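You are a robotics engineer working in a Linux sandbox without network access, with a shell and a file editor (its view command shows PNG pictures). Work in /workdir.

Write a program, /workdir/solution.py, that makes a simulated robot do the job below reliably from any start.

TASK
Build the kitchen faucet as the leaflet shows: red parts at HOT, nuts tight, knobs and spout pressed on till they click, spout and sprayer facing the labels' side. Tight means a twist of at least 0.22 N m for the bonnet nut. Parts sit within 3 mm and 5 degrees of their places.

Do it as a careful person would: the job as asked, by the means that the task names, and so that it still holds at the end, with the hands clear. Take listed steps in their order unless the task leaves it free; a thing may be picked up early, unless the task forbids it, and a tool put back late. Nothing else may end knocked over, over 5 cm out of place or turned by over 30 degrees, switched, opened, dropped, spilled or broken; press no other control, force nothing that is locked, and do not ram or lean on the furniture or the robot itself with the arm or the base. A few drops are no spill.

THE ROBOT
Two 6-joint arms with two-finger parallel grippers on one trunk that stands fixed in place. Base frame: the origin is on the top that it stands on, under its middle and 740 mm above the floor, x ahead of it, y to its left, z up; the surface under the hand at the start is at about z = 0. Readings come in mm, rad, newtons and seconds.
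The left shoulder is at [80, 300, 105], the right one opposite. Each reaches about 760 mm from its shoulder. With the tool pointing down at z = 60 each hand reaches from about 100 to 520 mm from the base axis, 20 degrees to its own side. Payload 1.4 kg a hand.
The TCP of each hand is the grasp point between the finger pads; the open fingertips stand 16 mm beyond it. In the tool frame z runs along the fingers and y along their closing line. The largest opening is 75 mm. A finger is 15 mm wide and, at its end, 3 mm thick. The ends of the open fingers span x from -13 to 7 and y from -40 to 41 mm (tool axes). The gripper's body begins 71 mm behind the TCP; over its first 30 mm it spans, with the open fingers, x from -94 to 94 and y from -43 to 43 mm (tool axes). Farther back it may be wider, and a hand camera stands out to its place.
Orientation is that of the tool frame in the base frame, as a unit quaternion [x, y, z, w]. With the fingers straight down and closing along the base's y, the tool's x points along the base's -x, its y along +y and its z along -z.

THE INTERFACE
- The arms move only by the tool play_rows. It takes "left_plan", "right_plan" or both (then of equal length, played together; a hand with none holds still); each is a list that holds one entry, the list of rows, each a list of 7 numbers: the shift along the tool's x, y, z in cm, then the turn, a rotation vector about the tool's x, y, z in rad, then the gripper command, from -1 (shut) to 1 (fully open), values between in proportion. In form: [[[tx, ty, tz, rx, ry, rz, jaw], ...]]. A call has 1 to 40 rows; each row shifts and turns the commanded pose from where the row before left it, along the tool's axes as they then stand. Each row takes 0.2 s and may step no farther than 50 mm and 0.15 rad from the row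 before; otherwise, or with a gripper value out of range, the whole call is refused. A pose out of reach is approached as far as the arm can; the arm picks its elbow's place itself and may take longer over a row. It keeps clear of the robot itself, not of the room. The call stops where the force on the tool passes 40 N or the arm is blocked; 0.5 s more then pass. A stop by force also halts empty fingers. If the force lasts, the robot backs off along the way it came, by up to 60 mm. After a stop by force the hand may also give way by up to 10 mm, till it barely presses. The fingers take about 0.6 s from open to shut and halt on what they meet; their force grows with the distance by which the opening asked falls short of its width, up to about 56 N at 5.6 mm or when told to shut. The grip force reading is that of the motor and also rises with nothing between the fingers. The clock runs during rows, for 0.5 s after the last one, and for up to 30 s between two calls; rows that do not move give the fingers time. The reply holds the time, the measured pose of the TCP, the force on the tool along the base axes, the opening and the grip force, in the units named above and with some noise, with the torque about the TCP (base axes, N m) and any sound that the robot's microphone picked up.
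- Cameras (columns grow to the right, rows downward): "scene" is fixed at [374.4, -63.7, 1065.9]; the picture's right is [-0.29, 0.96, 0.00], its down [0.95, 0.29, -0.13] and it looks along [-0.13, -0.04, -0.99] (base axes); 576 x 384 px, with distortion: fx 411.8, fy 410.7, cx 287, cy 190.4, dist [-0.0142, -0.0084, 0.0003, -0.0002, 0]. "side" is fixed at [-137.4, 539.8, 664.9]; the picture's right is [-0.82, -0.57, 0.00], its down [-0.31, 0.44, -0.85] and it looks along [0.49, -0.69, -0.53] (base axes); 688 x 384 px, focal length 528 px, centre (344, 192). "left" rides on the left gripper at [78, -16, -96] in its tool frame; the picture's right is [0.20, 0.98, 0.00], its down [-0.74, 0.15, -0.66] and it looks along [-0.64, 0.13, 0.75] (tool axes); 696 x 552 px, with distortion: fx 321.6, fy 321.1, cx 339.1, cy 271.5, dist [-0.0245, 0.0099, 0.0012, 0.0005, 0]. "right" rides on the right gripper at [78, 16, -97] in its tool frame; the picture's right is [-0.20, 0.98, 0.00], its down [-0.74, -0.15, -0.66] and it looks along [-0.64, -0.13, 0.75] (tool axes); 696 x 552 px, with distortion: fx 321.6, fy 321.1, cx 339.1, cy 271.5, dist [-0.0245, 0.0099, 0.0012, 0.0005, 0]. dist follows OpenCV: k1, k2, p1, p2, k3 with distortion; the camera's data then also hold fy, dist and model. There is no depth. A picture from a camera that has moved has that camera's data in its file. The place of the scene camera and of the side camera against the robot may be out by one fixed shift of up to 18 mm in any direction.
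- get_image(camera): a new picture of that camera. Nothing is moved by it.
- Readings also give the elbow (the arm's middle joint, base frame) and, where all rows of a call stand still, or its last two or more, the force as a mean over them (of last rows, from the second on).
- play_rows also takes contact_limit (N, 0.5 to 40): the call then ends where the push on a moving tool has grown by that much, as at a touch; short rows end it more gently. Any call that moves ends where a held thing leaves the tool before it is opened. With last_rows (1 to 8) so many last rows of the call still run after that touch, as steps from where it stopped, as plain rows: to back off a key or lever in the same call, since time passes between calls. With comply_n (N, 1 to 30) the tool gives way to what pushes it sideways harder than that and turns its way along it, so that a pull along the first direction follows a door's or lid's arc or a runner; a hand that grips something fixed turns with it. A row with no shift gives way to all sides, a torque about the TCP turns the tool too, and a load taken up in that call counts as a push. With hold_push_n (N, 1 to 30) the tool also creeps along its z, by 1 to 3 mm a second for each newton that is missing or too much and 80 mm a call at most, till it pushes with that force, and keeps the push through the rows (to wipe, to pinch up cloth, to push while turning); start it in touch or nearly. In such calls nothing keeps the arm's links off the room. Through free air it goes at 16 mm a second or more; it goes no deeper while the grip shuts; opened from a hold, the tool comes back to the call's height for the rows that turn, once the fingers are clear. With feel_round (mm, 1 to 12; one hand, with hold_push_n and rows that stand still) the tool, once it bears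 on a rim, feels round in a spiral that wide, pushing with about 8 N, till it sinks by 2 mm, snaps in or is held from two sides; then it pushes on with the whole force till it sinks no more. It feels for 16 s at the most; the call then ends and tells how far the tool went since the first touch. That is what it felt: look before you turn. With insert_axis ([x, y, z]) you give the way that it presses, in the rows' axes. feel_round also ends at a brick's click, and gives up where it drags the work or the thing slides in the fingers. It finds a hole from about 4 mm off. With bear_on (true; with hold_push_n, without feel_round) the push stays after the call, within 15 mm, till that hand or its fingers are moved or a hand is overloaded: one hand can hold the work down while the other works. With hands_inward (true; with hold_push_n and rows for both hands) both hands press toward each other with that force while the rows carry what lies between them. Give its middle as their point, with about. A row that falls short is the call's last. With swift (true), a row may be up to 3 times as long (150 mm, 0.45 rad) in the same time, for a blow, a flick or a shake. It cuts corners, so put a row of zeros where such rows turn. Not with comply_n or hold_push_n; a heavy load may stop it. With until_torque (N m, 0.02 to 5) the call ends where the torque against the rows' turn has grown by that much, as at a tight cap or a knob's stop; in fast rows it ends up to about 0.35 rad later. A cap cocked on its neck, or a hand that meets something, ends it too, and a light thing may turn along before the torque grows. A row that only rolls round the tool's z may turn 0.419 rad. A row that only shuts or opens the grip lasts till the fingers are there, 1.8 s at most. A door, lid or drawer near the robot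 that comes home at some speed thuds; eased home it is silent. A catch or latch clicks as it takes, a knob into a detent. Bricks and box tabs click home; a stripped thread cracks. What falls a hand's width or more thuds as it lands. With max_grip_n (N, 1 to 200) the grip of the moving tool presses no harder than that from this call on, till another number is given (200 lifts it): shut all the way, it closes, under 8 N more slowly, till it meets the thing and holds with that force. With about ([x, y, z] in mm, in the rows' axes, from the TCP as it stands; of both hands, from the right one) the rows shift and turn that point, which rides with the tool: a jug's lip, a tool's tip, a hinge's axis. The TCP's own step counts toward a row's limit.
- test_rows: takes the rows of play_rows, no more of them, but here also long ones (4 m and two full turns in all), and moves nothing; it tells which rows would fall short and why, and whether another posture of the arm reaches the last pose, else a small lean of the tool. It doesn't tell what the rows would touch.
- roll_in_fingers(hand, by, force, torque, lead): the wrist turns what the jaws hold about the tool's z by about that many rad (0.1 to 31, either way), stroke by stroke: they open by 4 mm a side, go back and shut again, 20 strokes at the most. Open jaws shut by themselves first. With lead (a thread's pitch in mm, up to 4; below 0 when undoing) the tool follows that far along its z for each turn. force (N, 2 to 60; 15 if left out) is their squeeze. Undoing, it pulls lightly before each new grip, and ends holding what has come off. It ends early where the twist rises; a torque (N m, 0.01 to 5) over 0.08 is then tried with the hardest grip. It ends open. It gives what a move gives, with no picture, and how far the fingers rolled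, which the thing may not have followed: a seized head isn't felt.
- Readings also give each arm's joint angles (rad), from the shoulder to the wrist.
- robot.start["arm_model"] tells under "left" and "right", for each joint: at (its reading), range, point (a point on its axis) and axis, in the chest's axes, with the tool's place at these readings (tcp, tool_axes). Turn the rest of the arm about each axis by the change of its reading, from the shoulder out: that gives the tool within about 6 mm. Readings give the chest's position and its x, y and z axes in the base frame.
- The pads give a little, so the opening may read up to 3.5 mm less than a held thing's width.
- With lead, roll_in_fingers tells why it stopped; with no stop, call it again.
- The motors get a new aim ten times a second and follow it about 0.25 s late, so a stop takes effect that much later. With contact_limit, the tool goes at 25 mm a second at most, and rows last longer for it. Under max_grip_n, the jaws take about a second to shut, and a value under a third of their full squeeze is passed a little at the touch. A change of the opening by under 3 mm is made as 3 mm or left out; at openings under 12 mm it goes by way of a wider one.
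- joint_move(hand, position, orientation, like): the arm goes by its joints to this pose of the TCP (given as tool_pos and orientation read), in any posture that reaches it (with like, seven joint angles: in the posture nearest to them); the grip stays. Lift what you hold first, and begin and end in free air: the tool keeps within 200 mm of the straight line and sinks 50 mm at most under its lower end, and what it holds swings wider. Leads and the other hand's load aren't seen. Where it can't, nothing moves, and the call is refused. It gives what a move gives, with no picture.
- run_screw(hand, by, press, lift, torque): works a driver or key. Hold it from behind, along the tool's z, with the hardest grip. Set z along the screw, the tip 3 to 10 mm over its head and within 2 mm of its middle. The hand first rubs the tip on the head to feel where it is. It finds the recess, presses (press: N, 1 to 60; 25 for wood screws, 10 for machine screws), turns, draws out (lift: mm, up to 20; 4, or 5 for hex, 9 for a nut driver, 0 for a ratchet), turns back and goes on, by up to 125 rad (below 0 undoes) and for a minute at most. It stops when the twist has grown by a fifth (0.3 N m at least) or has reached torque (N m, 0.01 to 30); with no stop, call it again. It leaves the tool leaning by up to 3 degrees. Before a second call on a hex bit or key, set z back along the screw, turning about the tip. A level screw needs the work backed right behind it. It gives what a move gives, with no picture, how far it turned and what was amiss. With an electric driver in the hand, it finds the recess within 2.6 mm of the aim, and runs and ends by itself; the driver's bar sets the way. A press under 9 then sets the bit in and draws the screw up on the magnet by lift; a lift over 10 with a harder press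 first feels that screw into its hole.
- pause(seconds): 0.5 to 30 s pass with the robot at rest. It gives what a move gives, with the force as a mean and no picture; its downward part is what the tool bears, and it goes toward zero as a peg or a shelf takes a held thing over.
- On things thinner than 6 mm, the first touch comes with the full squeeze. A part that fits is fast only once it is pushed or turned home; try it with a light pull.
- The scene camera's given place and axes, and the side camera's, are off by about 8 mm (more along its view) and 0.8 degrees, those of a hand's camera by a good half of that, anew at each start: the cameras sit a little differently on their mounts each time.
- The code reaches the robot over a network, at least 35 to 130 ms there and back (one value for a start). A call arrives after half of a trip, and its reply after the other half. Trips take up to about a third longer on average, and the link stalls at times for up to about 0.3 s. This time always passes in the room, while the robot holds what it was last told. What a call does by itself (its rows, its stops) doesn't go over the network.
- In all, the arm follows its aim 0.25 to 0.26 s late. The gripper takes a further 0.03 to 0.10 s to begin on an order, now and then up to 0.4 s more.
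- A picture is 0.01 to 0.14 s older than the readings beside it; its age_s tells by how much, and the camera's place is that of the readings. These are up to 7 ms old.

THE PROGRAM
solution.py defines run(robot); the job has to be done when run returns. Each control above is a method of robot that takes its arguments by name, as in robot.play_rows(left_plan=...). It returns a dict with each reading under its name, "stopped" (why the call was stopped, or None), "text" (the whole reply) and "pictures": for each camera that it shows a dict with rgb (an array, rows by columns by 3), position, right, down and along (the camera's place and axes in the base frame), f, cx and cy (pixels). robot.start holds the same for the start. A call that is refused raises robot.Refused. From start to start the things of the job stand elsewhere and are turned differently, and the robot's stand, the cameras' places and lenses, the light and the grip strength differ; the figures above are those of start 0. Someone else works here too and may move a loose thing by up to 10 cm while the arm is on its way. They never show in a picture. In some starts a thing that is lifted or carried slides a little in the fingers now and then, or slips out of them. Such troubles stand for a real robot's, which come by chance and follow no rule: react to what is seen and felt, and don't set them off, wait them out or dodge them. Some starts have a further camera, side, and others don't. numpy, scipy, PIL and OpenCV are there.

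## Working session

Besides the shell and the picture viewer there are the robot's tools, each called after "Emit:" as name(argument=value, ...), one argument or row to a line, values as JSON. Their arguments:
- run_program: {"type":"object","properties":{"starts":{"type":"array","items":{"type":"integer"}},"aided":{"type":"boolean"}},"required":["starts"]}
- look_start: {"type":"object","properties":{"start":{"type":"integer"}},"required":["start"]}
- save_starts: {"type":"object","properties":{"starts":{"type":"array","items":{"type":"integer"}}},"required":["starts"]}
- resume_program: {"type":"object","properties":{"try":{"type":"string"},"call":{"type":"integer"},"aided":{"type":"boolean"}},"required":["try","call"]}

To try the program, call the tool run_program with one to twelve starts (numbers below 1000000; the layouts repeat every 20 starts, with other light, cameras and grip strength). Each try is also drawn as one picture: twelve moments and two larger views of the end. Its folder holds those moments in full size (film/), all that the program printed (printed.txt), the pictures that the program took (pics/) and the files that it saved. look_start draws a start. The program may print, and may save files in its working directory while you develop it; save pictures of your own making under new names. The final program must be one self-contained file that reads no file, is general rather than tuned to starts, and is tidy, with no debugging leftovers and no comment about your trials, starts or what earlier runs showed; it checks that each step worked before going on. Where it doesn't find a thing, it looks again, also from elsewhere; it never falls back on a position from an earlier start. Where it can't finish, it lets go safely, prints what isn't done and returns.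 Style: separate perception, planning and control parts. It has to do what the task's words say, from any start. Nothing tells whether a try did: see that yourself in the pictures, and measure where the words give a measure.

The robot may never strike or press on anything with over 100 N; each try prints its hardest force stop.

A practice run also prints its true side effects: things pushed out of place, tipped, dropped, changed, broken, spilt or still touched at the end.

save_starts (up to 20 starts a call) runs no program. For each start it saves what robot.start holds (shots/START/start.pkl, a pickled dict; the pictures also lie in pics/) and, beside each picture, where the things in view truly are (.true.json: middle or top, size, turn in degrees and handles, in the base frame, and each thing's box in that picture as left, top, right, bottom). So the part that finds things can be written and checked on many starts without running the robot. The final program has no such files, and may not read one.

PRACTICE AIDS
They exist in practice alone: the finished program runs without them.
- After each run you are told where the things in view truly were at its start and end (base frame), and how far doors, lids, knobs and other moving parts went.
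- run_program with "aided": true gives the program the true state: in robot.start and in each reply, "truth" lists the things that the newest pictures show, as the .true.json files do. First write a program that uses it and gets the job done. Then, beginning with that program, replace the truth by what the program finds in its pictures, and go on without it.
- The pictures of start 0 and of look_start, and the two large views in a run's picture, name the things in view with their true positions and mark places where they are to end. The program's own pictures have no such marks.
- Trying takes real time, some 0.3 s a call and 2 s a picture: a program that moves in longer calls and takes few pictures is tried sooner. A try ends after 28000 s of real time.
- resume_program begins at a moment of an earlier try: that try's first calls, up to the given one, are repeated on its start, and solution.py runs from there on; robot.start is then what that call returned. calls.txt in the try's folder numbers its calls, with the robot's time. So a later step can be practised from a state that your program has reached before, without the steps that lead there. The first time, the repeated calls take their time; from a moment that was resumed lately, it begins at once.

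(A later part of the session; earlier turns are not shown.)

```bash
cd /workdir && cat src/45_parts.py src/50_plan.py
```

```text
# ======================================================================================
# Planning: what the leaflet asks of each part, and how it can be held
# ======================================================================================

YAWS = np.arange(0, 360, 15) * DEG
PITCHES = np.array([-15, 0, 10, 20, 30, 38, 46]) * DEG
BOTH_WAYS = np.array([0.0, np.pi])
PRESS = 32.0
LEANS = np.array([spin(y=angle * DEG) for angle in (0, -9, 9)])

Grip = namedtuple("Grip", "tool aside cost fitting wider", defaults=(0.0, 0.0))


class Grips:
    """Ways to hold a part, each with a cost for either hand, and a further one for fitting the part while held so."""

    def __init__(self, grips):
        self.each, self.tools = grips, np.reshape([grip.tool for grip in grips], (-1, 4, 4))
        self.approaches = np.reshape([grip.tool @ shift(y=grip.aside) for grip in grips], (-1, 4, 4))
        self.costs, self.fitting = (dict(zip(HANDS, np.reshape([np.broadcast_to(grip[k], 2) for grip in grips], (-1, 2)).T))
                                    for k in (2, 3))


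def lean_cost(pitch):
    """A load or a push straight down bends the wrist least when the tool leans by 10 degrees."""
    return 0.35 * ((pitch - 10 * DEG) / (25 * DEG)) ** 2


def level_grips(place, depth, yaws=YAWS, aside=0.0, cost=0.0, pitches=PITCHES):
    """Grips that close level, and reach by a depth past a place on a part. The open jaws come down a little aside."""
    found = []
    for pitch in pitches:
        rise = max(0.0, depth * (np.cos(pitch) - 1) + FINGER_TIP[0] * abs(np.sin(pitch)))
        found += [Grip(pose(place + rise * UP, aim(yaw, pitch)) @ shift(z=depth - FINGER_TIP[2]), aside, cost + lean_cost(pitch))
                  for yaw in yaws]
    return found


def plate_grips():
    return [grip for y in np.arange(-75, 76, 25) for aside, height in ((0, 14), (-7.5, 19), (7.5, 19))
            for grip in level_grips(np.array([0, y, height]), 9, BOTH_WAYS + np.pi / 2, aside, (y / 60) ** 2 + abs(aside) / 8)]


def cartridge_grips():
    """The hand's camera tells a cartridge's yaw best when the lugs stick out to both sides."""
    return [grip for yaw in YAWS for grip in level_grips(42 * UP, 9, [yaw], cost=np.sin(yaw) ** 2)]


def leaning_grips(place, axis, depth, cost):
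    """Grips across a round bar that lies in the x-z plane, with the tool leaning out of that plane."""
    found = []
    for pitch, yaw in lattice([np.arange(10, 55, 10) * DEG, [yaw for yaw in YAWS[::2] if abs(np.sin(yaw)) > 0.1]]):
        z = aim(yaw, pitch)[:, 2]
        across = np.cross(z, axis)
        for y in (unit(across), -unit(across)) if np.linalg.norm(across) > 0.4 else ():
            tool = pose(place, np.c_[np.cross(y, z), y, z]) @ shift(z=depth - FINGER_TIP[2])
            found.append(Grip(tool, 0.0, cost + lean_cost(pitch)))
    return found


def grips_all_round(bar, depths, steepest, step):
    """Grips across the z axis of a frame on a part, from all sides, and up to so many degrees from along that axis."""
    pitches = np.arange(-steepest, steepest + 1, step) * DEG
    return [Grip(bar @ grip.tool, 0.0, 0.5 + 0.2 * (max(depths) - depth))
            for depth in depths for grip in level_grips(np.zeros(3), depth, pitches=pitches)]


def clean_grips(shape, width, grips, up=UP):
    """Those of the grips that touch the shape with the pads alone, and that the open jaws can come down to."""
    tools, fine = np.reshape([grip.tool for grip in grips], (-1, 4, 4)), True
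    for hand in HANDS:
        for gap, height, least in ((2, 0, -0.3), (22, 0, 5), (22, 15, 5), (22, 30, 5)):
            centres, radii = gripper_balls(hand, width + gap)
            fine = fine & ((shape.distance(carry(pose(height * up) @ tools, centres), 40) - radii).min(1) > least)
    return [grip for grip, keep in zip(grips, fine) if keep]


def unseen(shape, width, tool):
    """For each hand, the share of a held shape's lower end that its camera can't see."""
    shares = []
    for hand in HANDS:
        camera, (centres, radii) = tool @ CAMERA_MOUNT[hand], gripper_balls(hand, width)
        eye = camera[:3, 3]
        points = lattice([(0, 0), (0,), (0, 15, 30, 45)]) + np.repeat([[-14], [14]], 4, 0) * unit(np.cross(UP, eye))
        local, rays = carry(inverse(camera), points), carry(inverse(tool), np.linspace(points, eye, 60)[:45])
        behind = (np.linalg.norm(rays[:, :, None] - centres, axis=3) < radii + 2).any((0, 2))
        outside = np.any(np.abs(local[:, :2]) > local[:, 2:] * [1.0, 0.8], 1)
        shares.append(np.mean(behind | outside | shape.hides(points, eye, 0.5)))
    return np.array(shares)


def spout_grips():
    found = []
    for angle in np.arange(15, 100, 15) * DEG:
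        place, axis = arc_point(angle), np.array([-np.sin(angle), 0, np.cos(angle)])
        found += level_grips(place, 14, BOTH_WAYS, cost=0.4 * angle) + leaning_grips(place, axis, 14, 0.4 * angle + 0.3)
    return [grip._replace(cost=grip.cost + 2 * unseen(SPOUT, 18, grip.tool)) for grip in clean_grips(SPOUT, 18, found)]


def sprayer_grips():
    on_head = leaning_grips(carry(SPRAYER_HEAD, -15 * UP), SPRAYER_HEAD[:3, 2], 9, 1.5)
    return level_grips(95 * UP, 12, BOTH_WAYS) + clean_grips(SPRAYER, 32, on_head)


Falls = namedtuple("Falls", "rests bars depths steepest step")
Bar = namedtuple("Bar", "frame wider", defaults=(0.0,))


def round_falls(height, depths, top):
    """A round part may land any way up; it is held at a height, or as far from its top."""
    return Falls(ANY_WAY_UP, [Bar(shift(z=height)), Bar(shift(z=top - height) @ spin(x=np.pi))], depths, 90, 6)


CARTRIDGE_FALLS = Falls([ON_SIDE], [Bar(shift(z=43)), Bar(shift(z=10), wider=7.6)], (3, 6), 132, 6)
SPRAYER_FALLS = Falls(FLAT, [Bar(shift(z=46))], (6, 10), 132, 6)
SPOUT_FALLS = Falls(FLAT, [Bar(shift(z=70)), Bar(shift(z=95)),
                           *[Bar(pose(arc_point(angle)) @ spin(y=-angle)) for angle in np.arange(0, 2.2, 0.5)]], (6, 12), 130, 10)


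class Part(Thing):
    """A loose thing with a seat on the body. The fit is close from entry mm above the seat; a skirt reaches lower."""
    SIZE_DOUBT = 0.01

    def __init__(self, name, shape, symmetry, seat, entry, width, newtons, grips, falls, stands=True, skirt=0.0):
        super().__init__(name, shape, symmetry)
        self.seat, self.entry, self.width, self.weight, self.stands = seat, entry, width, newtons, stands
        self.grips, self.falls, self.clear = Grips(grips), falls, entry + skirt + 8
        self.rests, self.most_tilt = (falls.rests, np.pi) if falls else ((), 50 * DEG)
        self.leans = LEANS if falls and stands else LEANS[:1]
        self.opening, self.parting = min(width + 22, FULL_GAP), width + 10
        self.rise = 20.0 if stands else self.clear
        self.turns = np.array([spin(z=yaw) for yaw in (np.arange(0, 2 * np.pi - 1e-6, symmetry) if symmetry else YAWS)])

    def grips_at(self, frame):
        """The usual grips while the part is upright; else those on its bars that come from above."""
        if upright(frame) or not self.falls:
            return self.grips
        up, found = frame[2, :3], []
        for bar, wider in self.falls.bars:
            grips = [grip for grip in grips_all_round(bar, *self.falls[2:])
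                     if up @ grip.tool[:3, 2] < -np.cos(55 * DEG) and abs(up @ grip.tool[:3, 1]) < 0.5]
            found += [grip._replace(fitting=np.inf if wider else self.fitting(grip.tool), wider=wider)
                      for grip in clean_grips(self.shape, round(self.width + wider), grips, up)]
        return Grips(found)

    def fitting(self, tool):
        """How hard the part is to fit in a grip: the tool should be steep, and its camera see the part's lower end.
        A flat part that is seen edge on may swing in the fingers unnoticed."""
        lean = np.arccos(np.clip(-tool[2, 2], -1, 1))
        if lean > 80 * DEG:
            return np.inf
        if not self.stands:
            return lean_cost(lean) + 3 * unseen(self.shape, round(self.width), tool)
        edge_on = lean > 50 * DEG and self.shape.box[1][2] < self.width / 2
        return lean_cost(lean) + 2 * (tool[2, 0] > 0.35) + 6 * edge_on


class Kit:
    """All the things of the job, with the parts in the leaflet's order."""
    NUT_TRAVEL, SNAP_TRAVEL = 5.7, 2.0

    def __init__(self):
        self.body, self.holder = Thing("body", BODY), Thing("holder", HOLDER, np.pi)
        self.plate = Part("deck plate", PLATE, np.pi, shift(z=44.7), 11.0, 53.5, 1.3, plate_grips(), None, skirt=22.3)
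        self.cartridges = [Part(f"{colour} cartridge", cartridge(colour), np.pi, shift(y=y, z=52.7), 25.3, 11.5, 0.3,
                                cartridge_grips(), CARTRIDGE_FALLS) for colour, y in VALVE_Y.items()]
        self.nuts = [Part("bonnet nut", NUT, 0, shift(y=y, z=76.5), 20.5, 33.6, 0.6, level_grips(7 * UP, 4),
                          round_falls(7, [4], 11.5), skirt=9.0) for y in VALVE_Y.values()]
        self.knobs = [Part(f"{colour} knob", knob(colour), 0, shift(y=y, z=90.0), 16.0, 45.6, 0.5, level_grips(18 * UP, 10),
                           round_falls(18, [10], 35.5)) for colour, y in VALVE_Y.items()]
        self.ring = Part("spout ring", RING, 0, shift(z=70.0), 8.0, 42.2, 0.3, level_grips(7.5 * UP, 4.5),
                         round_falls(7.5, [4.5], 14.6))
        self.spout = Part("spout", SPOUT, 2 * np.pi, shift(z=55.5), 22.5, 18.2, 1.5, spout_grips(), SPOUT_FALLS, stands=False)
        self.sprayer = Part("side sprayer", SPRAYER, 2 * np.pi, shift(y=GUIDE_Y, z=29.6), 28.4, 29.0, 1.0,
                            sprayer_grips(), SPRAYER_FALLS, stands=False)
        self.keyed = [*self.cartridges, self.sprayer]
        self.parts = [self.plate, *self.cartridges, *self.nuts, *self.knobs, self.ring, self.spout, self.sprayer]


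# ======================================================================================
# Planning: free space, ways through it, and the choice of a hand and a grip
# ======================================================================================

def overview(hand, swing, yaw=35 * DEG, roll=110 * DEG):
    """A posture well above everything, with the camera looking down; the angles count toward the robot's middle."""
    inward = -SIDE[hand]
    return np.array([inward * swing, -10 * DEG, 85 * DEG, 85 * DEG, np.pi / 2 - inward * yaw, inward * roll])


def parked(hand):
    return overview(hand, -105 * DEG)


def survey_postures(hand, number):
    """Where a hand looks from in a survey; every other survey looks from elsewhere. It ends parked."""
    outward, inward = ((30,), (40, 5, -30, -65)) if hand == "left" else ((-30, 10, 50), (30, -5, -40, -75))
    yaw, roll, offset = ((35, 110, 0), (45, 75, -17))[number % 2]
    return [overview(hand, (swing + offset) * DEG, sign * yaw * DEG, sign * roll * DEG)
            for sign, swings in ((-1, outward), (1, inward)) for swing in swings] + [parked(hand)]


def raised(hand, joints, heights):
    """Postures with the tool straight above where it is, leaning outward no more than the arm demands."""
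    tool, axis = tool_pose(hand, joints), np.array([np.sin(joints[0]), -np.cos(joints[0]), 0])
    leans = [turn(axis * lean) @ tool[:3, :3] for lean in np.arange(0, 80, 3) * DEG]
    options = joints_for(hand, np.array([[pose(tool[:3, 3] + height * UP, lean) for lean in leans] for height in heights]))
    merits = np.minimum(joint_room(options), 0.05) - 0.001 * np.arange(len(leans))
    return [row[merit.argmax()] for row, merit in zip(options, merits) if merit.max() > -0.04] or [joints]


def hubs(joints):
    """Postures high over the table, at the swing and roll of the given one."""
    return [np.r_[joints[0], np.array(middle) * DEG, joints[5]] for middle in ((8, 85, 60, 90), (-10, 85, 80, 90))]


class Space:
    """What stands in the way of one arm, as things are now and with the other arm parked."""
    FAR = 40.0

    def __init__(self, world, hand, without=()):
        self.world, self.hand = world, hand
        self.obstacles = [(KEEP_OUT, np.eye(4))] + [(thing.shape, inverse(world.frame(thing))) for thing in world.things
                                                    if thing.parent not in HANDS and thing not in without]
        self.other_arm = cKDTree(link_balls(OTHER[hand], parked(OTHER[hand]))[0])

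    def rooms(self, joints, gap, load=None):
        """For each of many postures the room to each known obstacle, and to the clutter as it may be and likely is."""
        tools = self.world.tool(Posture(self.hand, joints))
        centres, radii = arm_balls(self.hand, joints, tools, gap)
        if load:
            centres = np.concatenate([centres, carry(tools @ self.world.seat(load), load.points)], 1)
            radii = np.r_[radii, np.full(len(load.points), 2.0)]
        distances = [shape.distance(carry(inward, centres), self.FAR + radii.max()) for shape, inward in self.obstacles]
        distances += [centres[..., 2], self.other_arm.query(centres, distance_upper_bound=150)[0] - 50]
        shoulder, elbow = np.moveaxis(links(self.hand, joints)[0][:, :2, None], 1, 0)
        share = np.clip(np.sum((centres - shoulder) * (elbow - shoulder), -1, keepdims=True) / UPPER_ARM ** 2, 0, 1)
        distances.append(np.linalg.norm(centres - shoulder - share * (elbow - shoulder), axis=-1) - 50)
        distances[-1][:, :len(LINK_PLACES)] = np.inf
        rooms = np.minimum((np.array(distances + self.world.clutter.distances(centres)) - radii).min(2), self.FAR)
        return rooms[:-2], rooms[-2], rooms[-1]

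    def crowding(self, joints, gap, scale, load=None):
        """For each of many postures how near it comes to things, fading over a scale in mm; and its least room."""
        known, possible, likely = self.rooms(joints, gap, load)
        rooms = np.vstack([known, np.maximum(possible, -scale) + 2 * scale, np.maximum(likely, -2 * scale)])
        return np.sum(np.exp(-rooms / scale), 0), known.min(0), likely

    def stroke_costs(self, tools, rise, gap, push=0.0, caution=1.0):
        """The cost of moving straight up and down over each of many poses of the tool; infinite where it can't be."""
        def costs_of(some):
            joints = self.world.readings_for(self.hand, np.array([shift(z=height) @ some for height in np.linspace(0, rise, 3)]))
            pressing = joints[0] + give(self.hand, joints[0], -push * UP, np.zeros(3))
            reserve = np.minimum(joint_room(joints).min(0), joint_room(pressing) + 0.02)
            found, fine = np.full(len(some), np.inf), reserve > -0.005
            if fine.any():
                crowding, room, _ = (part.reshape(3, -1) for part in self.crowding(joints[:, fine].reshape(-1, 6), gap, 6.0))
                risky = (reserve[fine] < 0.03) | (room.min(0) < 1.5)
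                total = crowding.max(0) + caution * np.exp(-reserve[fine] / 0.07) + 6 * risky
                found[fine] = np.where(room.min(0) > -2, total, np.inf)
            return found

        centres, radii = gripper_balls(self.hand, round(gap))
        costs, likely = np.full(tools.shape[:-2], np.inf), tools[..., 2, 2] < -0.15
        for centre, radius in zip(centres[radii > 12], radii[radii > 12]):
            likely &= tools[..., 2, :3] @ centre + tools[..., 2, 3] > radius - 2
        if likely.any():
            first, back = kinds(tools[likely].reshape(-1, 16))
            batches = np.array_split(tools[likely][first], len(first) // 500 + 1)
            costs[likely] = np.concatenate([costs_of(batch) for batch in batches])[back]
        return costs

    def hidden(self, points, tools):
        """For each of many poses of the tool, the share of some points that things hide from the hand's camera."""
        eyes = np.repeat((tools @ CAMERA_MOUNT[self.hand])[:, :3, 3], len(points), 0)
        points = np.tile(points, (len(tools), 1))
        behind = [shape.hides(carry(inward, points), carry(inward, eyes)) for shape, inward in self.obstacles[1:]]
        return np.any(behind, 0).reshape(len(tools), -1).mean(1)

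    def leg(self, start, end, gap):
        """The cost and the least room of going from one posture to another by the joints."""
        ends = carry(tool_pose(self.hand, np.linspace(start, end, 5)), np.array([[0, 0, 15], [90, 0, -100], [-90, 0, -90]]))
        length = np.linalg.norm(np.diff(ends, axis=0), axis=2).sum(0).max()
        crowding, room, likely = self.crowding(np.linspace(start, end, int(length / 20) + 3), gap, 9.0,
                                               self.world.held_by(self.hand))
        least = min(room[1:-1].min(), likely[1:-1].min() + 15)
        return 40 + length * (1 + 25 * crowding.mean()) + 600 * np.exp(-least / 3), least

    def way_out(self, load):
        """The sideways shift over the table after which a held thing can be lifted without catching anywhere."""
        shifts = np.vstack([np.zeros(3), ring_of(10, 0, 5.3)[0], ring_of(20, 0, 10.5)[0]])
        stages = [(0.5, 0), (1, 0), (1, 10), (1, 20), (1, 35)]
        tools = np.array([[pose(share * way + height * UP) for way in shifts] for share, height in stages])
        joints = self.world.readings_for(self.hand, tools @ self.world.frame(self.hand))
        rooms = self.rooms(np.nan_to_num(joints).reshape(-1, 6), self.world.gaps[self.hand], load)[0]
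        costs = np.exp(-rooms / 3).sum(0).reshape(len(stages), -1).sum(0) + 0.03 * np.linalg.norm(shifts, axis=1)
        return shifts[np.argmin(costs + 100 * (joint_room(joints[1]) < 0))]

    def route(self, goal, gap):
        """A way to a posture, as pairs of a posture and the least room on the way to it."""
        start, heights = self.world.joints(self.hand), (30, 65, 110, 170, 240)
        nodes = [start, goal] + [node for end in (start, goal) for node in raised(self.hand, end, heights) + hubs(end)]
        places = tool_pose(self.hand, np.array(nodes))[:, :3, 3]
        costs, rooms = 40 + 2 * np.linalg.norm(places[:, None] - places, axis=2), {}
        while True:
            before, way = dijkstra(costs, indices=0, return_predecessors=True)[1], [1]
            while way[0]:
                way.insert(0, before[way[0]])
            legs = list(zip(way, way[1:]))
            if all(leg in rooms for leg in legs):
                return [(nodes[b], rooms[a, b]) for a, b in legs]
            for a, b in legs:
                if (a, b) not in rooms:
                    costs[a, b], rooms[a, b] = self.leg(nodes[a], nodes[b], gap)


Choice = namedtuple("Choice", "cost hand grip goal", defaults=(np.inf, None, None, None))
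Goals = namedtuple("Goals", "parent frames costs", defaults=(0.0,))


def cheapest(choices):
    return min(choices, key=lambda choice: choice.cost, default=Choice())


class Planner:
    """Chooses hands, grips and places."""

    def __init__(self, world):
        self.world, self.tried, self.shunned = world, None, []

    def shun(self):
        """Notes that the grip tried last has led to a mishap."""
        self.shunned, self.tried = self.shunned + [self.tried] * (self.tried is not None), None

    def taking_costs(self, hand, part, grips, frames, rise, push=0.0):
        """The cost of each grip on a part at one or many poses. Grips like one that failed cost more."""
        tools = frames[..., None, :, :] @ grips.approaches
        costs = grips.costs[hand] + Space(self.world, hand, [part]).stroke_costs(tools, rise, part.opening, push)
        for number, tool in enumerate(tool for which, thing, tool in self.shunned if (which, thing) == (hand, part)):
            costs += (1 + number) * np.exp(-np.sum(((tools - tool) * [1, 1, 1, 0.02]) ** 2, (-2, -1)) / 0.3)
        return costs + 0.1 * np.linalg.norm((tools - self.world.frame(hand))[..., :3, :3], axis=(-2, -1)) ** 0.5

    def placing_costs(self, hand, part, tools, goals):
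        """For each of the tool's poses on a part the cost of reaching each goal, in each lean that is allowed there."""
        leans = LEANS[:1] if goals.parent else part.leans
        tools = (self.world.frame(goals.parent) @ goals.frames)[:, None] @ tools[:, None, None] @ leans
        costs = Space(self.world, hand, [part]).stroke_costs(tools, part.clear, part.parting, caution=1 if part.stands else 4)
        return costs + np.reshape(goals.costs, (-1, 1)) + 1.5 * (np.arange(len(leans)) > 0)

    def carrying_costs(self, hand, part, grips, frames, goals):
        """The cost of each grip for taking a part from one or many poses to the handiest of the goals."""
        costs = self.taking_costs(hand, part, grips, frames, part.rise) + (grips.fitting[hand] if goals.parent else 0.0)
        least, placing = np.min(np.atleast_2d(costs), 0), np.full(costs.shape[-1], np.inf)
        best = np.argsort(least)[:min(np.isfinite(least).sum(), 250)]
        if len(best):
            first, back = kinds(grips.tools[best].reshape(-1, 16) if part.symmetry else grips.tools[best, 2])
            placing[best] = self.placing_costs(hand, part, grips.tools[best[first]], goals).min((1, 2))[back]
        return costs + placing

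    def carrying(self, part, goals):
        """The best way to take a part from where it is to one of the goals."""
        frame, choices = self.world.frame(part), []
        grips, points = part.grips_at(frame), carry(frame, part.points[:8])
        for hand in HANDS if grips.each else ():
            hidden = Space(self.world, hand, [part]).hidden(points, shift(z=30) @ frame @ grips.approaches)
            costs = self.carrying_costs(hand, part, grips, frame, goals) + 2 * hidden ** 2
            choices.append(Choice(costs.min(), hand, grips.each[costs.argmin()]))
        return cheapest(choices)

    def pressing(self, part):
        """The best way to hold a seated part for pressing it home: upright and near its axis."""
        grips, frame = part.grips, self.world.frame(part)
        extra = np.sum((grips.tools[:, :2, 3] / 12) ** 2, 1) + lean_cost(np.arccos(-grips.tools[:, 2, 2]))
        return cheapest(Choice(cost, hand, grip) for hand in HANDS
                        for cost, grip in zip(self.taking_costs(hand, part, grips, frame, 12.0, PRESS) + extra, grips.each))

    def turning(self, part, frame, angle):
        """The best way to turn a seated part by as much of an angle as one stroke can; the goal is that much."""
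        angles, choices = np.linspace(0, angle, int(np.ceil(abs(angle) / YAWS[1] - 0.01)) + 1), []
        for hand in HANDS:
            costs = self.taking_costs(hand, part, part.grips, frame @ np.array([spin(z=yaw) for yaw in angles]), 8.0)
            totals = np.maximum.accumulate(costs, 0)[1:] + 0.8 * angle / angles[1:, None]
            step, grip = np.unravel_index(totals.argmin(), totals.shape)
            choices.append(Choice(totals[step, grip], hand, part.grips.each[grip], angles[step + 1]))
        return cheapest(choices)

    def viewing(self, place, distance, eyes):
        """The best way to look at a place from nearby, and from elsewhere than some eyes; the goal is the tool's pose."""
        ways, choices = lattice([YAWS, np.arange(0, 70, 10) * DEG, [0.0, 50.0, 110.0]]), []
        tools = np.array([pose(place, aim(yaw, pitch)) @ shift(z=-distance - more) for yaw, pitch, more in ways])
        for hand in HANDS:
            costs = Space(self.world, hand).stroke_costs(tools, 0.0, FULL_GAP) + lean_cost(ways[:, 1]) + ways[:, 2] / 40
            for eye in eyes:
                costs += 3 * np.exp(-np.sum(((tools @ CAMERA_MOUNT[hand])[:, :3, 3] - eye) ** 2, 1) / 100 ** 2)
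            choices.append(Choice(costs.min(), hand, None, tools[costs.argmin()]))
        return cheapest(choices)

    def table_spots(self, part, rest, near):
        """Free poses of a part on the table in one of its rests, by preference near a place."""
        yaws = np.arange(0, part.period(rest) or DEG, 45 * DEG)
        places = lattice([np.arange(120.0, 460, 20), np.arange(-300.0, 301, 20), yaws])
        frames = pose_array(places * [1, 1, 0], about_axis(2, places[:, 2])) @ resting(part.shape, rest)
        points = carry(frames, part.points[:30])
        rooms = [shape.distance(carry(inward, points), 70) for shape, inward in Space(self.world, HANDS[0], [part]).obstacles]
        rooms = np.min(rooms + self.world.clutter.distances(points), (0, 2))
        merits = np.where(rooms > 15, rooms - 0.15 * np.linalg.norm(places[:, :2] - near, axis=1), -np.inf)
        return frames[spread_out(places, merits, [45, 45, 0.5], 4 + 4 * len(yaws))]

    def stopovers(self, part, goals):
        """Places on the table where a part can be taken anew, each with the cost of going on to one of the goals."""
        rests = [UPRIGHT] * part.stands + [rest for rest in part.rests if rest != UPSIDE_DOWN and not upright(self.world.frame(part))]
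        frames, costs = [np.zeros((0, 4, 4))], [np.zeros(0)]
        for rest in rests:
            if len(spots := self.table_spots(part, rest, (240, 0))):
                grips = part.grips_at(spots[0])
                onward = np.min([self.carrying_costs(hand, part, grips, spots, goals) for hand in HANDS], (0, 2))
                frames.append((spots[np.isfinite(onward), None] @ part.turns).reshape(-1, 4, 4))
                costs.append(np.repeat(onward[np.isfinite(onward)], len(part.turns)))
        return Goals(None, np.vstack(frames), np.concatenate(costs))

    def holder_places(self, part, holder, holes, origins):
        """Poses of a part in free holes of the holder. The holder topples unless the part's middle lies over it, or
        the part stands as it did in its own hole. Origins are the poses on the holder that parts were drawn from."""
        def overhang(frames):
            return holder.shape.distance(carry(frames, part.shape.middle[None])[:, 0] * [1, 1, 0] + UP, 60)

        frames = inverse(self.world.frame(holder)) @ np.array([hole @ spin(z=yaw) for hole in holes for yaw in YAWS])
        allowed = np.full(len(frames), 10.0)
        for owner, origin in origins.items():
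            same = np.linalg.norm((frames - origin)[:, :2, 3], axis=1) < 25
            allowed[same] = max(overhang(origin[None])[0] + 2, 10) if owner is part else -np.inf
        points = carry(self.world.frame(holder) @ frames, part.points)
        rooms = [shape.distance(carry(inward, points)) for shape, inward in Space(self.world, HANDS[0], [part, holder]).obstacles]
        fine = (overhang(frames) < allowed) & (np.min(rooms, (0, 2)) > 8)
        return Goals(holder, frames, np.where(fine, 0.1 * np.maximum(overhang(frames), 0), np.inf))

    def resting_places(self, part):
        """Places on the table that are handy for a held part; those where it stands firm and upright are best."""
        frame, rests = self.world.frame(part), (UPRIGHT, *part.rests)
        groups = [(self.table_spots(part, rest, frame[:2, 3])[:, None] @ part.turns).reshape(-1, 4, 4) for rest in rests]
        costs = np.repeat([4.0 * ((rest == UPRIGHT) != part.stands) for rest in rests], [len(group) for group in groups])
        return Goals(None, np.vstack(groups), costs + np.linalg.norm((np.vstack(groups) - frame)[:, :3], axis=(1, 2)) / 200)
```

```bash
cd /workdir && cat src/60_arm.py; cat lg; cat dev/dbg.py
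```

```text
# ======================================================================================
# Control: one arm
# ======================================================================================

NO_FORCE = np.zeros(3)


class Mishap(Exception):
    """A step did not go as it should."""


TROUBLES = (Mishap, ArithmeticError, LookupError, ValueError)


def between(start, end, stride):
    """Poses on the straight way to the end, a row apart."""
    change = difference(end, start)
    count = int(np.ceil(max(np.linalg.norm(change[:3]) / stride, np.linalg.norm(change[3:]) / 0.14, 1e-6)))
    return [nudged(start, change * (k + 1) / count) for k in range(count)]


class Arm:
    """Turns true poses into rows, allowing for the joints' softness and friction, and keeps the world up to date."""
    WIGGLE = np.outer([16, -13, 10, -7, 4, -2, 0], [1, 1, -1, 1, 1, 1]) * 1e-3
    DRAG = np.array([3, 6, 8, 7, 4, 3]) * 1e-3
    TOUCH = 7.0

    def __init__(self, robot, world, hand):
        self.robot, self.world, self.hand = robot, world, hand
        self.command, self.opening, self.reply = self.reading(), FULL_GAP, robot.start
        self.trim, self.borne, self.snapped, self.adrift = np.zeros(6), 0.0, False, True

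    def reading(self):
        return tool_pose(self.hand, self.world.joints(self.hand))

    def pose(self):
        return self.world.frame(self.hand)

    def gap(self):
        return self.world.gaps[self.hand]

    def holds(self, part):
        return self.opening == 0 and -6 < self.gap() - part.width < 10

    def biased(self, joints, force=NO_FORCE):
        """The angles to ask for, so that the joints rest at these, bearing the load and pressing it with a force."""
        load = self.world.held_by(self.hand)
        seat, middle = (self.world.seat(load), load.shape.middle) if load else (np.eye(4), np.zeros(3))
        return (joints + self.trim + give(self.hand, joints, self.borne * UP, carry(seat, middle))
                + give(self.hand, joints, force, seat[:3, 3]))

    def miss(self, target):
        return self.readings_for(target) - self.world.joints(self.hand)

    def readings_for(self, targets):
        joints = self.world.readings_for(self.hand, targets)
        if not np.isfinite(joints).all():
            raise Mishap("a pose is out of reach")
        return joints

    def aims(self, joints):
        """The poses to command for one or many sets of joint angles."""
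        return tool_pose(self.hand, np.clip(joints, JOINT_LOW + 0.002, JOINT_HIGH - 0.002))

    def call(self, control, **arguments):
        try:
            self.reply = control(**arguments)
        except self.robot.Refused as refusal:
            raise Mishap(f"a move was refused: {refusal}") from refusal
        self.world.read(self.reply)
        self.snapped |= "snap" in self.reply["text"]
        self.adrift = self.adrift or bool(self.reply["stopped"]) or "out of reach" in self.reply["text"]
        return self.reply["text"]

    def play(self, poses, **options):
        """Sends commanded poses as rows. Tells whether they ran to the end, and not into a limit that was asked for."""
        jaw = float(np.clip(2 * self.opening / FULL_GAP - 1, -1, 1))
        poses = [step for a, b in zip([self.command, *poses], poses) for step in between(a, b, 48.0)]
        for first in range(0, len(poses), 40):
            way = [self.command] + poses[first:first + 40]
            steps = [inverse(a) @ b for a, b in zip(way, way[1:])]
            rows = [[*map(float, step[:3, 3] / 10), *map(float, turn_vector(step[:3, :3])), jaw] for step in steps]
            text = self.call(self.robot.play_rows, **{self.hand + "_plan": [rows]}, **options)
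            self.command = way[-1]
            if "on the row's line" in text:
                passed = [p for a, b in zip(way, way[1:]) for p in between(a, b, 0.25)]
                self.command = min(passed, key=lambda p: np.linalg.norm((p - self.reading())[:3, 3]))
            elif self.reply["stopped"]:
                self.command = self.reading()
            if self.reply["stopped"]:
                if "asked" not in text:
                    raise Mishap(self.reply["stopped"])
                return False
        return True

    def anchor(self):
        """After a stop of either arm the commanded pose is known only roughly; a joint move to the spot sets it anew."""
        if self.adrift:
            here, self.adrift = self.aims(self.biased(self.world.joints(self.hand))), False
            self.call(self.robot.joint_move, hand=self.hand, position=here[:3, 3].tolist(),
                      orientation=Rotation.from_matrix(here[:3, :3]).as_quat().tolist(),
                      like=list(self.reply[self.hand + "_joint angles"]))
            self.command = here

    def follow(self, postures, strides=None):
        """Goes through postures by the joints, starting and ending each leg gently."""
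        self.trim = np.zeros(6)
        self.anchor()
        ends, poses = [joints_for(self.hand, self.command)] + [self.biased(joints) for joints in postures], []
        for start, end, stride in zip(ends, ends[1:], strides or [45.0] * len(postures)):
            fine = tool_pose(self.hand, np.linspace(start, end, 21))
            steps = np.array([difference(b, a) for a, b in zip(fine, fine[1:])])
            rows = 20 * np.max([np.linalg.norm(steps[:, :3], axis=1), 320 * np.linalg.norm(steps[:, 3:], axis=1)]) / stride
            paces = np.cumsum([0.5] + [1.0] * max(0, int(np.ceil(rows - 0.75))) + [0.25])
            poses += list(self.aims(start + np.outer(paces / paces[-1], end - start)))
        self.play(poses)
        self.adrift |= np.allclose(postures[-1], parked(self.hand))

    def trace(self, targets, force=NO_FORCE, **options):
        """Goes through true poses, a row each, leading the joints against their friction."""
        joints = self.readings_for(np.array(targets))
        moves = joints - np.vstack([self.world.joints(self.hand), joints[:-1]])
        leads = self.DRAG * np.clip(moves * min(len(joints), 5) / 0.02, -1, 1)
        return self.play(list(self.aims(self.biased(joints, force) + leads)), **options)

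    def line(self, target, stride=15.0, force=NO_FORCE, **options):
        return self.trace(between(self.pose(), target, stride), force, **options)

    def drag(self, way):
        """Slides the held thing over the table; tells whether it came. Under an edge it jams unless the wrist is led."""
        target = pose(way) @ self.pose()
        for pull in (0, 4, 6, 9, 13):
            self.line(target, 4.0, pull * unit(way))
            self.bear_down(0.0)
            if (target - self.pose())[:3, 3] @ unit(way) < 4:
                return True
        return False

    def feel_to(self, target, slack=2.5):
        """Goes straight toward a true pose until something is in the way; gives the distance that is left."""
        left, arrived = np.inf, False
        while True:
            if arrived:
                farther = self.aims(joints_for(self.hand, self.command) + 0.8 * self.miss(target))
                self.play(between(self.command, farther, 8.0), contact_limit=self.TOUCH)
            else:
                arrived = self.line(target, 8.0, contact_limit=self.TOUCH)
            before, left = left, np.linalg.norm((self.pose() - target)[:3, 3])
            if left < slack or before - left < 1:
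                return left

    def settle(self, target, tolerance=1.0):
        """Comes to rest at a true pose in free air. A fading wiggle frees the joints from their friction."""
        for number in range(3):
            self.anchor()
            if np.linalg.norm(difference(self.pose(), target) * [1, 1, 0.4, 50, 50, 50]) < tolerance:
                break
            self.play(list(self.aims(self.biased(self.readings_for(target)) + self.WIGGLE)))
            miss = self.miss(target)
            if number == 0 and np.abs(miss).max() > 0.012:
                self.adrift = True
            else:
                self.trim = np.clip(self.trim + 0.8 * miss - 0.5 * np.clip(miss, -0.004, 0.004), -0.012, 0.012)

    def bear_down(self, push):
        """Stays where it is and pushes straight down; with no push, it takes the strain off the joints."""
        self.trim = np.zeros(6)
        self.play(between(self.command, self.aims(self.biased(self.world.joints(self.hand), -push * UP)), 8.0))

    def set_opening(self, opening, force=200.0):
        self.opening = opening
        self.play([self.command], max_grip_n=force)
        if opening:
            self.anchor()

    def picture(self):
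        return self.robot.get_image(camera=self.hand)["pictures"][self.hand]

    def look(self):
        return self.world.view(self.hand, self.picture())
#!/usr/bin/env python3
import sys,re,glob
d=glob.glob('/workdir/runs/'+sys.argv[1])[0];a,b=int(sys.argv[2]),int(sys.argv[3]);fl=' '.join(sys.argv[4:])
for l in open(d+'/log.txt'):
    m=re.match(r'\[(\d+) (\d+)s\]\s*(.*)',l)
    if not m or not a<=int(m[1])<=b: continue
    t=m[3]
    if 'e' in fl and not re.match(r'!!|STEP|MISS|find|RIM|tight|way_out|>>.*(limit|left the|heard|short|block)',t): continue
    if re.match('route|settled|bear 0|yaw|stock',t) and not any(k in fl and t.startswith(w) for k,w in dict(r='route',t='settled',b='bear',y='yaw',k='stock').items()): continue
    if t.startswith('see'):
        if 's' not in fl: continue
        t=re.sub(r'(\w+ )?(\w{3})\w* ([\d.]+)/[\d.]+ ([\d.]+)mm ([\d.]+)d',lambda m:f'{m[2]} {m[3][1:]} {m[4]}/{m[5]}',t)
    t=t.replace('the force on the tool changed by as much as was asked; the commanded pose now lies on the row\'s line, as far along as the tool got','touch').replace('; the commanded pose is now the measured one','').replace('stopped in ','').replace(' hand)',')')
    print(m[1],t[:(400 if 'w' in fl else 170)])
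"""dev instrumentation of lib"""
from hx import *
import traceback,sys
LOG=open('log.txt','w');CUR={}
def log(*a): print(f"[{CUR['R'].n} {CUR['R'].last['clock']:.0f}s]",*a,file=LOG,flush=True)
def f1(v): return '['+' '.join('%.1f'%x for x in v)+']'
def pitch_of(T): return round(np.arccos(-T[2,2])/DEG)
class Rec2(Rec):
    def __getattr__(s,name):
        if name.startswith('__') or name=='r': raise AttributeError(name)
        def f(**k):
            r=getattr(s.r,name)(**k);s.n+=1
            if r.get('truth'): s.truth=r['truth']
            if name!='get_image':
                s.last=r;e=extra(r)
                if e: log('  >>',' | '.join(e)[:260])
            return r
        return f
def wrap_(cls,name,after=None,before=None):
    o=getattr(cls,name)
    def f(s,*a,**k):
        b=before(s,*a,**k) if before else None
        r=o(s,*a,**k)
        if after: after(s,r,b,*a,**k)
        return r
    setattr(cls,name,f)
FITS=[]
def m_before(W,v,t,*a,**k): return inverse(W.frame(v.posture.hand))@W.frame(t)
def m_after(W,r,b,v,t,*a,**k):
    F=inverse(W.frame(v.posture.hand))@W.frame(t);d=difference(F,b);FITS.append((t,f'{t.name} {r.support:.2f}/{r.share:.1f} {np.linalg.norm(d[:3]):.1f}mm {np.linalg.norm(d[3:])/DEG:.1f}d'))
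wrap_(World,'measure',m_after,m_before)
_watch=Handler.watch
def watch(s,arm,focus=None):
    FITS.clear();look=arm.look;got=[]
    arm.look=lambda:(got.append(look()),got[0])[1]
    try: return _watch(s,arm,focus)
    finally:
        del arm.look
        log('   see',arm.hand[0],'; '.join(x for _,x in FITS))
        if got: overlay(s.world,got[0],[t for t in dict.fromkeys(t for t,_ in FITS) if t in s.world.things],'o%04d.jpg'%CUR['R'].n)
Handler.watch=watch
def stock(s,r,b,views):
    log('stock',' | '.join(f'{t.name} {f1(s.world.frame(t)[:2,3])} {heading(s.world.frame(t))/DEG:.0f}' for t in s.world.things if t.parent is None))
    miss=[t.name for t in [s.kit.body,s.kit.holder]+s.kit.parts if t not in s.world.things]
    if miss: log('MISSING',miss)
wrap_(Finder,'take_stock',stock)
MER=[]
wrap_(Finder,'find',lambda s,r,b,t,*a:log('  find',t.name,round(r,2),*([f1(s.world.middle(t)),'tilt %.0f'%(tilt(s.world.frame(t))/DEG)] if r else []),'%.0fs'%(time.time()-b)) if r<.5 or t in s.doubted else None,lambda *a:time.time())
wrap_(Planner,'carrying',lambda s,r,b,part,g:log('  plan',part.name,'->',getattr(g.parent,'name','table'),r.hand,'%.1f'%r.cost,'%.0fs'%(time.time()-b)) if r.cost>5 or not upright(s.world.frame(part)) else None,lambda *a:time.time())
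wrap_(Handler,'set_down',lambda s,r,b,arm,part,g:log('  down',part.name,f1(r[:3,3]),'tilt %.0f'%(tilt(r)/DEG),'is %.0f'%(tilt(s.world.frame(part))/DEG),'pitch',pitch_of(arm.pose())))
def reached(s,r,b,part,plan,place=None):
    arm,c=r;T=(place() if place else s.world.frame(part))@c.grip.tool@shift(y=c.grip.aside);log(' reached',part.name,arm.hand,'cost %.1f'%c.cost,'pitch',pitch_of(T),'head %.0f'%(wrap(heading(T)+np.pi)/DEG),'lean %.0f'%(np.arctan2(-c.grip.tool[2,0],-c.grip.tool[2,2])/DEG),f1(c.grip.tool[:3,3]),'goal',c.goal,'miss',f1(difference(arm.pose(),T)[:3]))
wrap_(Handler,'reach',reached)
wrap_(Handler,'close_on',lambda s,r,b,arm,part,*a:log('  gap',arm.gap(),arm.reply[arm.hand+'_finger_force']))
def felt(a,r,b,T,*x,**k):
    d=difference(a.pose(),T);log('  felt',f1(d[:3]),f1(d[3:]/DEG),'F',a.reply[a.hand+'_force'])
wrap_(Arm,'feel_to',felt)
def settled(a,r,b,T,*x):
    if CUR['R'].n>b: d=difference(a.pose(),T);log('  settled x%d'%(CUR['R'].n-b),f1(d[:3]),f1(d[3:]/DEG))
wrap_(Arm,'settle',settled,lambda *a:CUR['R'].n)
wrap_(Arm,'bear_down',lambda a,r,b,p:log('  bear %.0f'%p,'moved',f1(difference(a.pose(),b)[:3]),f1(difference(a.pose(),b)[3:]/DEG),'F',a.reply[a.hand+'_force'],'T',a.reply[a.hand+'_wrist_torque']),lambda a,p:a.pose())
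_lg=Handler.let_go
def let_go(s,arm,part,*a):
    _lg(s,arm,part,*a)
    if part.parent: log(' left',part.name,f1(np.array(s.offset(part))/[1,1,DEG,DEG]))
Handler.let_go=let_go
def _print(*a):
    if sys.exc_info()[0] not in (None,Mishap): log('!! BUG',traceback.format_exc()[-900:])
    log('!!',*a);SAID.append(' '.join(map(str,a))[:110])
SAID=[];wrap_(Handler,'draw_out',lambda s,r,b,arm,part:log('  drawn',r,'holder',f1(difference(s.world.frame(s.kit.holder),b)/[1,1,1,DEG,DEG,DEG]),arm.reply[arm.hand+'_force']),lambda s,*a:s.world.frame(s.kit.holder))
lib.print=_print
def routed(s,r,b,goal,gap):
    who=[];q=s.world.joints(s.hand);names=['stand']+[t.name for t in s.world.things if t.parent not in HANDS]+['table','other arm','own arm','maybe','clutter']
    for node,room in r:
        if room<5:
            k,p,l=s.rooms(np.linspace(q,node,14),gap,s.world.held_by(s.hand));m=np.vstack([k,p*0+40,l+15])[:,1:-1];i=np.unravel_index(m.argmin(),m.shape);who.append('%s@%d'%(names[i[0]],i[1]))
        q=node
    log('  route' if not who else '  tight',s.hand[0],[round(float(x[1])) for x in r],*who)
wrap_(Space,'route',routed)
wrap_(Space,'way_out',lambda s,r,b,*a:log('  way_out',f1(r)) if r.any() else None)
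wrap_(Placing,'entered',lambda s,r,b:log('  entered' if r else '  RIM',s.part.name,f1(b),'->',f1(s.offset())),lambda s:s.offset())
def truth_of(name):
    return [t for t in (CUR['R'].truth or []) if t['name']==name]
def traced(a,r,b,T,push=0,**k):
    if 'until_torque' in k: log('  stroke',len(T),'rows ->',r,'turned %.1f'%(difference(a.pose(),b)[5]/DEG),'F',a.reply[a.hand+'_force'],'T',a.reply[a.hand+'_wrist_torque'],'gap',a.gap())
wrap_(Arm,'trace',traced,lambda a,*x,**k:a.pose())
LAG=open('lag.pkl','wb')
def played(a,r,b,poses,**k):
    h=a.hand;pickle.dump(dict(n=CUR['R'].n,hand=h,q0=b[0],c0=b[1],q=a.world.joints(h).copy(),c=joints_for(h,a.command),way=joints_for(h,np.array(poses)),trim=a.trim.copy(),borne=a.borne,k=k,ok=r,F=a.reply[h+'_force'],T=a.reply[h+'_wrist_torque'],by=sys._getframe(2).f_code.co_name,held=getattr(a.world.held_by(h),'name',None)),LAG);LAG.flush()
import sys
wrap_(Arm,'play',played,lambda a,*x,**k:(a.world.joints(a.hand).copy(),joints_for(a.hand,a.command)))
def checkpoint(B,i):
    R=CUR['R'];B.planner.shunned=[]
    for a in B.arms.values(): a.robot=None
    pickle.dump((R.n,i,B),open(f'ck{i:02d}.pkl','wb'))
    for a in B.arms.values(): a.robot=R
DROPS=set()
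_sd=Handler.set_down
def leaky(B,arm,part,goals):
    """practice: let the part go early on its way, once"""
    if part in DROPS:
        DROPS.discard(part);R=CUR['R']
        class Leak:
            Refused=R.Refused
            def joint_move(s,**a): return R.joint_move(**a)
            def play_rows(s,**a):
                rows=a[arm.hand+'_plan'][0];n=int(CUR['rng'].integers(0,max(1,min(10,len(rows)-3))));arm.robot=R
                arm.opening=min(part.width+9,75);log('DROP',part.name,'row',n,'of',len(rows));del rows[n+3:]
                for r in rows[n:]: r[6]=2*arm.opening/75-1
                arm.call(R.play_rows,**a);arm.adrift=True;arm.anchor();arm.set_opening(0);raise Mishap('practice drop')
        arm.robot=Leak()
    return _sd(B,arm,part,goals)
Handler.set_down=leaky
def drive(robot,ck=None,stop=99,drops=(),only=None,seed=0,later=None):
    i0=0
    if ck:
        from fallen import rebuild
        n,i0,B=pickle.load(open(ck,'rb'));R=CUR['R']=Rec2(robot,n);B=rebuild(B)
        for a in B.arms.values(): a.robot=R
        if later:
            R.n=later;B.world.read(robot.start);B.stale=True;B.finder.doubted.add(B.steps()[i0][1])
            for a in B.arms.values():
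                a.command,a.adrift,a.reply,a.opening,a.trim=a.reading(),True,robot.start,max(a.gap(),10),np.zeros(6)
    else: R=CUR['R']=Rec2(robot);B=Builder(R)
    CUR['rng']=np.random.default_rng(seed+int(os.getcwd().split('start')[-1].split('_')[0]));steps=B.steps();failed=[]
    DROPS.update(steps[i][1] for i in drops)
    try:
        for i,(step,part) in list(enumerate(steps))[i0:stop]:
            if only and i not in only or any(abs(part.seat[1,3]-steps[j][1].seat[1,3])<1 and (j>0 and j!=11) for j in failed): continue
            checkpoint(B,i);log('STEP',i,step.__name__,part.name)
            if not B.attempt(step,part):
                failed.append(i)
                if not drops: break
                B.clear_away()
        B.clear_away();print(f'FAILED at {failed}' if failed else 'DONE','surveys',B.surveys,'|',' | '.join(x for x in SAID if 'practice' not in x and 'not where it was' not in x)[:420])
    except Exception as e:
        log(traceback.format_exc()[-1500:]);print('CRASH',repr(e),' | '.join(SAID)[:500])
    return B
```

```bash
cd /workdir && grep STEP runs/044_start526/log.txt | head -5; ./lg 044_start526 0 260 | cut -c1-200 | head -120
```

```text
[0 0s] STEP 0 seat deck plate
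[59 128s] STEP 1 seat red cartridge
[144 331s] STEP 2 seat blue cartridge
[334 842s] STEP 3 seat bonnet nut
[420 1038s] STEP 4 tighten bonnet nut
0 STEP 0 seat deck plate
33 find holder 0.44 [325.3 -362.1 14.7] tilt 0 3s
33 find spout 0.47 [364.8 -291.6 99.9] tilt 0 10s
33 find blue cartridge 0.47 [311.9 -137.6 26.7] tilt 0 4s
43 felt [0.8 0.7 0.8] [0.1 -0.2 -0.1] F [0.2, -0.8, 0.1]
43 reached deck plate right cost 1.0 pitch 0 head 89 lean -0 [0.0 0.0 20.7] goal None miss [0.8 0.7 0.8]
44 gap 53.4 52.2
53 felt [-0.5 -0.1 2.4] [0.3 -0.4 0.1] F [-0.4, -0.9, -0.2]
54 entered deck plate [-0.2 -0.3 0.3] -> [-0.1 -0.1 0.2]
54 down deck plate [375.0 -94.5 44.7] tilt 0 is 1 pitch 0
59 left deck plate [1.2 -0.0 0.4 0.0]
59 STEP 1 seat red cartridge
71 felt [0.5 0.4 1.5] [-0.2 -0.1 0.2] F [1.0, 0.0, 0.8]
71 reached red cartridge left cost 0.6 pitch 20 head -111 lean 20 [2.3 -0.0 49.8] goal None miss [0.5 0.4 1.5]
72 gap 10.8 52.2
74 DROP red cartridge row 5 of 20
77 !! seat red cartridge: practice drop
113 find red cartridge 0.63 [196.1 9.2 9.8] tilt 90 15s
116 find red cartridge 0.62 [195.9 9.5 9.7] tilt 90 14s
121 find red cartridge 0.59 [195.9 9.3 9.8] tilt 90 15s
121 plan red cartridge -> body right 4.3 1s
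121 plan red cartridge -> body right 4.3 1s
123 plan red cartridge -> body right 4.2 1s
127 felt [-0.6 -0.2 1.6] [0.5 -0.0 0.1] F [-0.1, -0.3, 0.1]
127 reached red cartridge right cost 4.2 pitch 12 head 70 lean 78 [-9.5 0.0 46.1] goal None miss [-0.6 -0.2 1.6]
128 gap 10.8 52.0
130 !! seat red cartridge: the red cartridge can't be set down as it is held
131 !! seat red cartridge: the red cartridge can't be set down as it is held
132 !! seat red cartridge: the red cartridge can't be set down as it is held
133 !! seat red cartridge: the red cartridge can't be set down as it is held
134 !! seat red cartridge: the red cartridge can't be set down as it is held
135 !! seat red cartridge: the red cartridge can't be set down as it is held
136 !! seat red cartridge: the red cartridge can't be set down as it is held
137 !! parking: the red cartridge can't be set down as it is held
138 !! parking: the red cartridge can't be set down as it is held
139 !! parking: the red cartridge can't be set down as it is held
140 !! parking: the red cartridge can't be set down as it is held
141 !! parking: the red cartridge can't be set down as it is held
142 !! parking: the red cartridge can't be set down as it is held
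143 !! parking: the red cartridge can't be set down as it is held
144 !! parking: the red cartridge can't be set down as it is held
144 STEP 2 seat blue cartridge
146 !! seat blue cartridge: the red cartridge has left the fingers
183 find red cartridge 0.64 [191.9 1.2 9.8] tilt 90 14s
195 felt [0.2 -0.2 0.9] [0.2 -0.2 0.0] F [-0.3, 0.5, 0.9]
195 reached blue cartridge right cost 2.0 pitch 10 head 139 lean 10 [-0.8 -0.8 49.5] goal None miss [0.2 -0.2 0.9]
196 gap 10.6 51.9
196 way_out [-5.0 8.7 0.0]
200 DROP blue cartridge row 3 of 22
203 !! seat blue cartridge: practice drop
239 find red cartridge 0.59 [192.8 1.2 9.8] tilt 90 26s
239 find blue cartridge 0.57 [290.5 -189.0 9.8] tilt 90 19s
242 find blue cartridge 0.57 [290.5 -189.1 8.8] tilt 90 12s
244 find blue cartridge 0.6 [290.3 -189.3 9.8] tilt 90 13s
244 plan blue cartridge -> body right 12.5 1s
244 plan blue cartridge -> table right 2.6 4s
244 plan blue cartridge -> table right 2.6 3s
244 tight r [18, 26, 20, 11, 3, -3] spout@11 spout@11
246 plan blue cartridge -> table right 2.4 4s
250 felt [-0.8 -0.8 -1.1] [-0.3 0.1 -0.2] F [-1.4, -1.6, 3.1]
250 reached blue cartridge right cost 2.4 pitch 48 head 63 lean -42 [-6.5 0.0 52.7] goal None miss [-0.8 -0.8 -1.1]
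251 gap 10.3 51.8
258 felt [2.2 1.0 4.4] [0.2 -1.6 -0.0] F [-0.7, -1.2, 4.9]
258 down blue cartridge [160.0 -100.0 0.0] tilt 0 is 2 pitch 44
```

```bash
cd /workdir && ./lg 044_start526 121 146 s w| cut -c1-300; ./crop 3 0.5 0 0 1392 1104 044_start526 126 130 145 2>&1 | tail -2; ls runs/044_start526 | grep '^o01[234]'
```

```text
121 see r nut .85 2.0/0.2
121 find red cartridge 0.59 [195.9 9.3 9.8] tilt 90 15s
121 plan red cartridge -> body right 4.3 1s
121 plan red cartridge -> body right 4.3 1s
123 see r nut .88 1.2/0.1; car .56 1.1/0.3; car .57 1.1/0.3
123 plan red cartridge -> body right 4.2 1s
126 see r nut .91 0.4/0.0; car .55 0.1/0.1; car .55 0.1/0.2
127 felt [-0.6 -0.2 1.6] [0.5 -0.0 0.1] F [-0.1, -0.3, 0.1]
127 reached red cartridge right cost 4.2 pitch 12 head 70 lean 78 [-9.5 0.0 46.1] goal None miss [-0.6 -0.2 1.6]
128 gap 10.8 52.0
130 see r car .45 0.8/1.0; car .45 0.7/2.0; car .45 1.0/1.1; car .57 0.1/0.3; kno .70 0.9/0.1
130 !! seat red cartridge: the red cartridge can't be set down as it is held
131 !! seat red cartridge: the red cartridge can't be set down as it is held
132 !! seat red cartridge: the red cartridge can't be set down as it is held
133 !! seat red cartridge: the red cartridge can't be set down as it is held
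134 !! seat red cartridge: the red cartridge can't be set down as it is held
135 !! seat red cartridge: the red cartridge can't be set down as it is held
136 !! seat red cartridge: the red cartridge can't be set down as it is held
137 !! parking: the red cartridge can't be set down as it is held
138 !! parking: the red cartridge can't be set down as it is held
139 !! parking: the red cartridge can't be set down as it is held
140 !! parking: the red cartridge can't be set down as it is held
141 !! parking: the red cartridge can't be set down as it is held
142 !! parking: the red cartridge can't be set down as it is held
143 !! parking: the red cartridge can't be set down as it is held
144 !! parking: the red cartridge can't be set down as it is held
144 STEP 2 seat blue cartridge
146 see r 
146 !! seat blue cartridge: the red cartridge has left the fingers
o0121.jpg
o0123.jpg
o0126.jpg
o0130.jpg
o0146.jpg
```

```bash
cd /workdir && grep STEP runs/044_start527/log.txt | head -3; ./lg 044_start527 60 200 s w| cut -c1-260 | grep -n -B14 -A3 -m1 "can't be set"
```

```text
[0 0s] STEP 0 seat deck plate
[117 256s] STEP 1 seat red cartridge
[244 527s] STEP 2 seat blue cartridge
```

```bash
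cd /workdir && ./lg 044_start527 200 246 s w| cut -c1-260; ./crop 2 0.5 0 0 1392 1104 044_start526 126 130
```

```text
218 plan red cartridge -> body left inf 2s
218 plan red cartridge -> table right 20.5 2s
218 plan red cartridge -> table right 20.5 3s
222 see r car .57 0.6/1.0; car .60 0.7/1.2
222 plan red cartridge -> table right 20.4 3s
226 see r car .51 0.2/0.1; car .51 0.3/0.2
228 felt [1.0 0.5 3.7] [0.2 -0.6 -0.1] F [-2.5, -0.8, 2.0]
228 reached red cartridge right cost 20.4 pitch 7 head 52 lean 96 [-8.9 8.9 11.3] goal None miss [1.0 0.5 3.7]
229 gap 18.3 50.1
231 see r car .64 0.3/1.2; car .63 0.4/1.6; car .58 0.1/0.2
231 !! seat red cartridge: the red cartridge can't be set down as it is held
232 !! seat red cartridge: the red cartridge can't be set down as it is held
233 !! seat red cartridge: the red cartridge can't be set down as it is held
234 !! seat red cartridge: the red cartridge can't be set down as it is held
235 !! seat red cartridge: the red cartridge can't be set down as it is held
236 !! seat red cartridge: the red cartridge can't be set down as it is held
237 !! parking: the red cartridge can't be set down as it is held
238 !! parking: the red cartridge can't be set down as it is held
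239 !! parking: the red cartridge can't be set down as it is held
240 !! parking: the red cartridge can't be set down as it is held
241 !! parking: the red cartridge can't be set down as it is held
242 !! parking: the red cartridge can't be set down as it is held
243 !! parking: the red cartridge can't be set down as it is held
244 !! parking: the red cartridge can't be set down as it is held
244 STEP 2 seat blue cartridge
246 see r 
246 !! seat blue cartridge: the red cartridge has left the fingers
```

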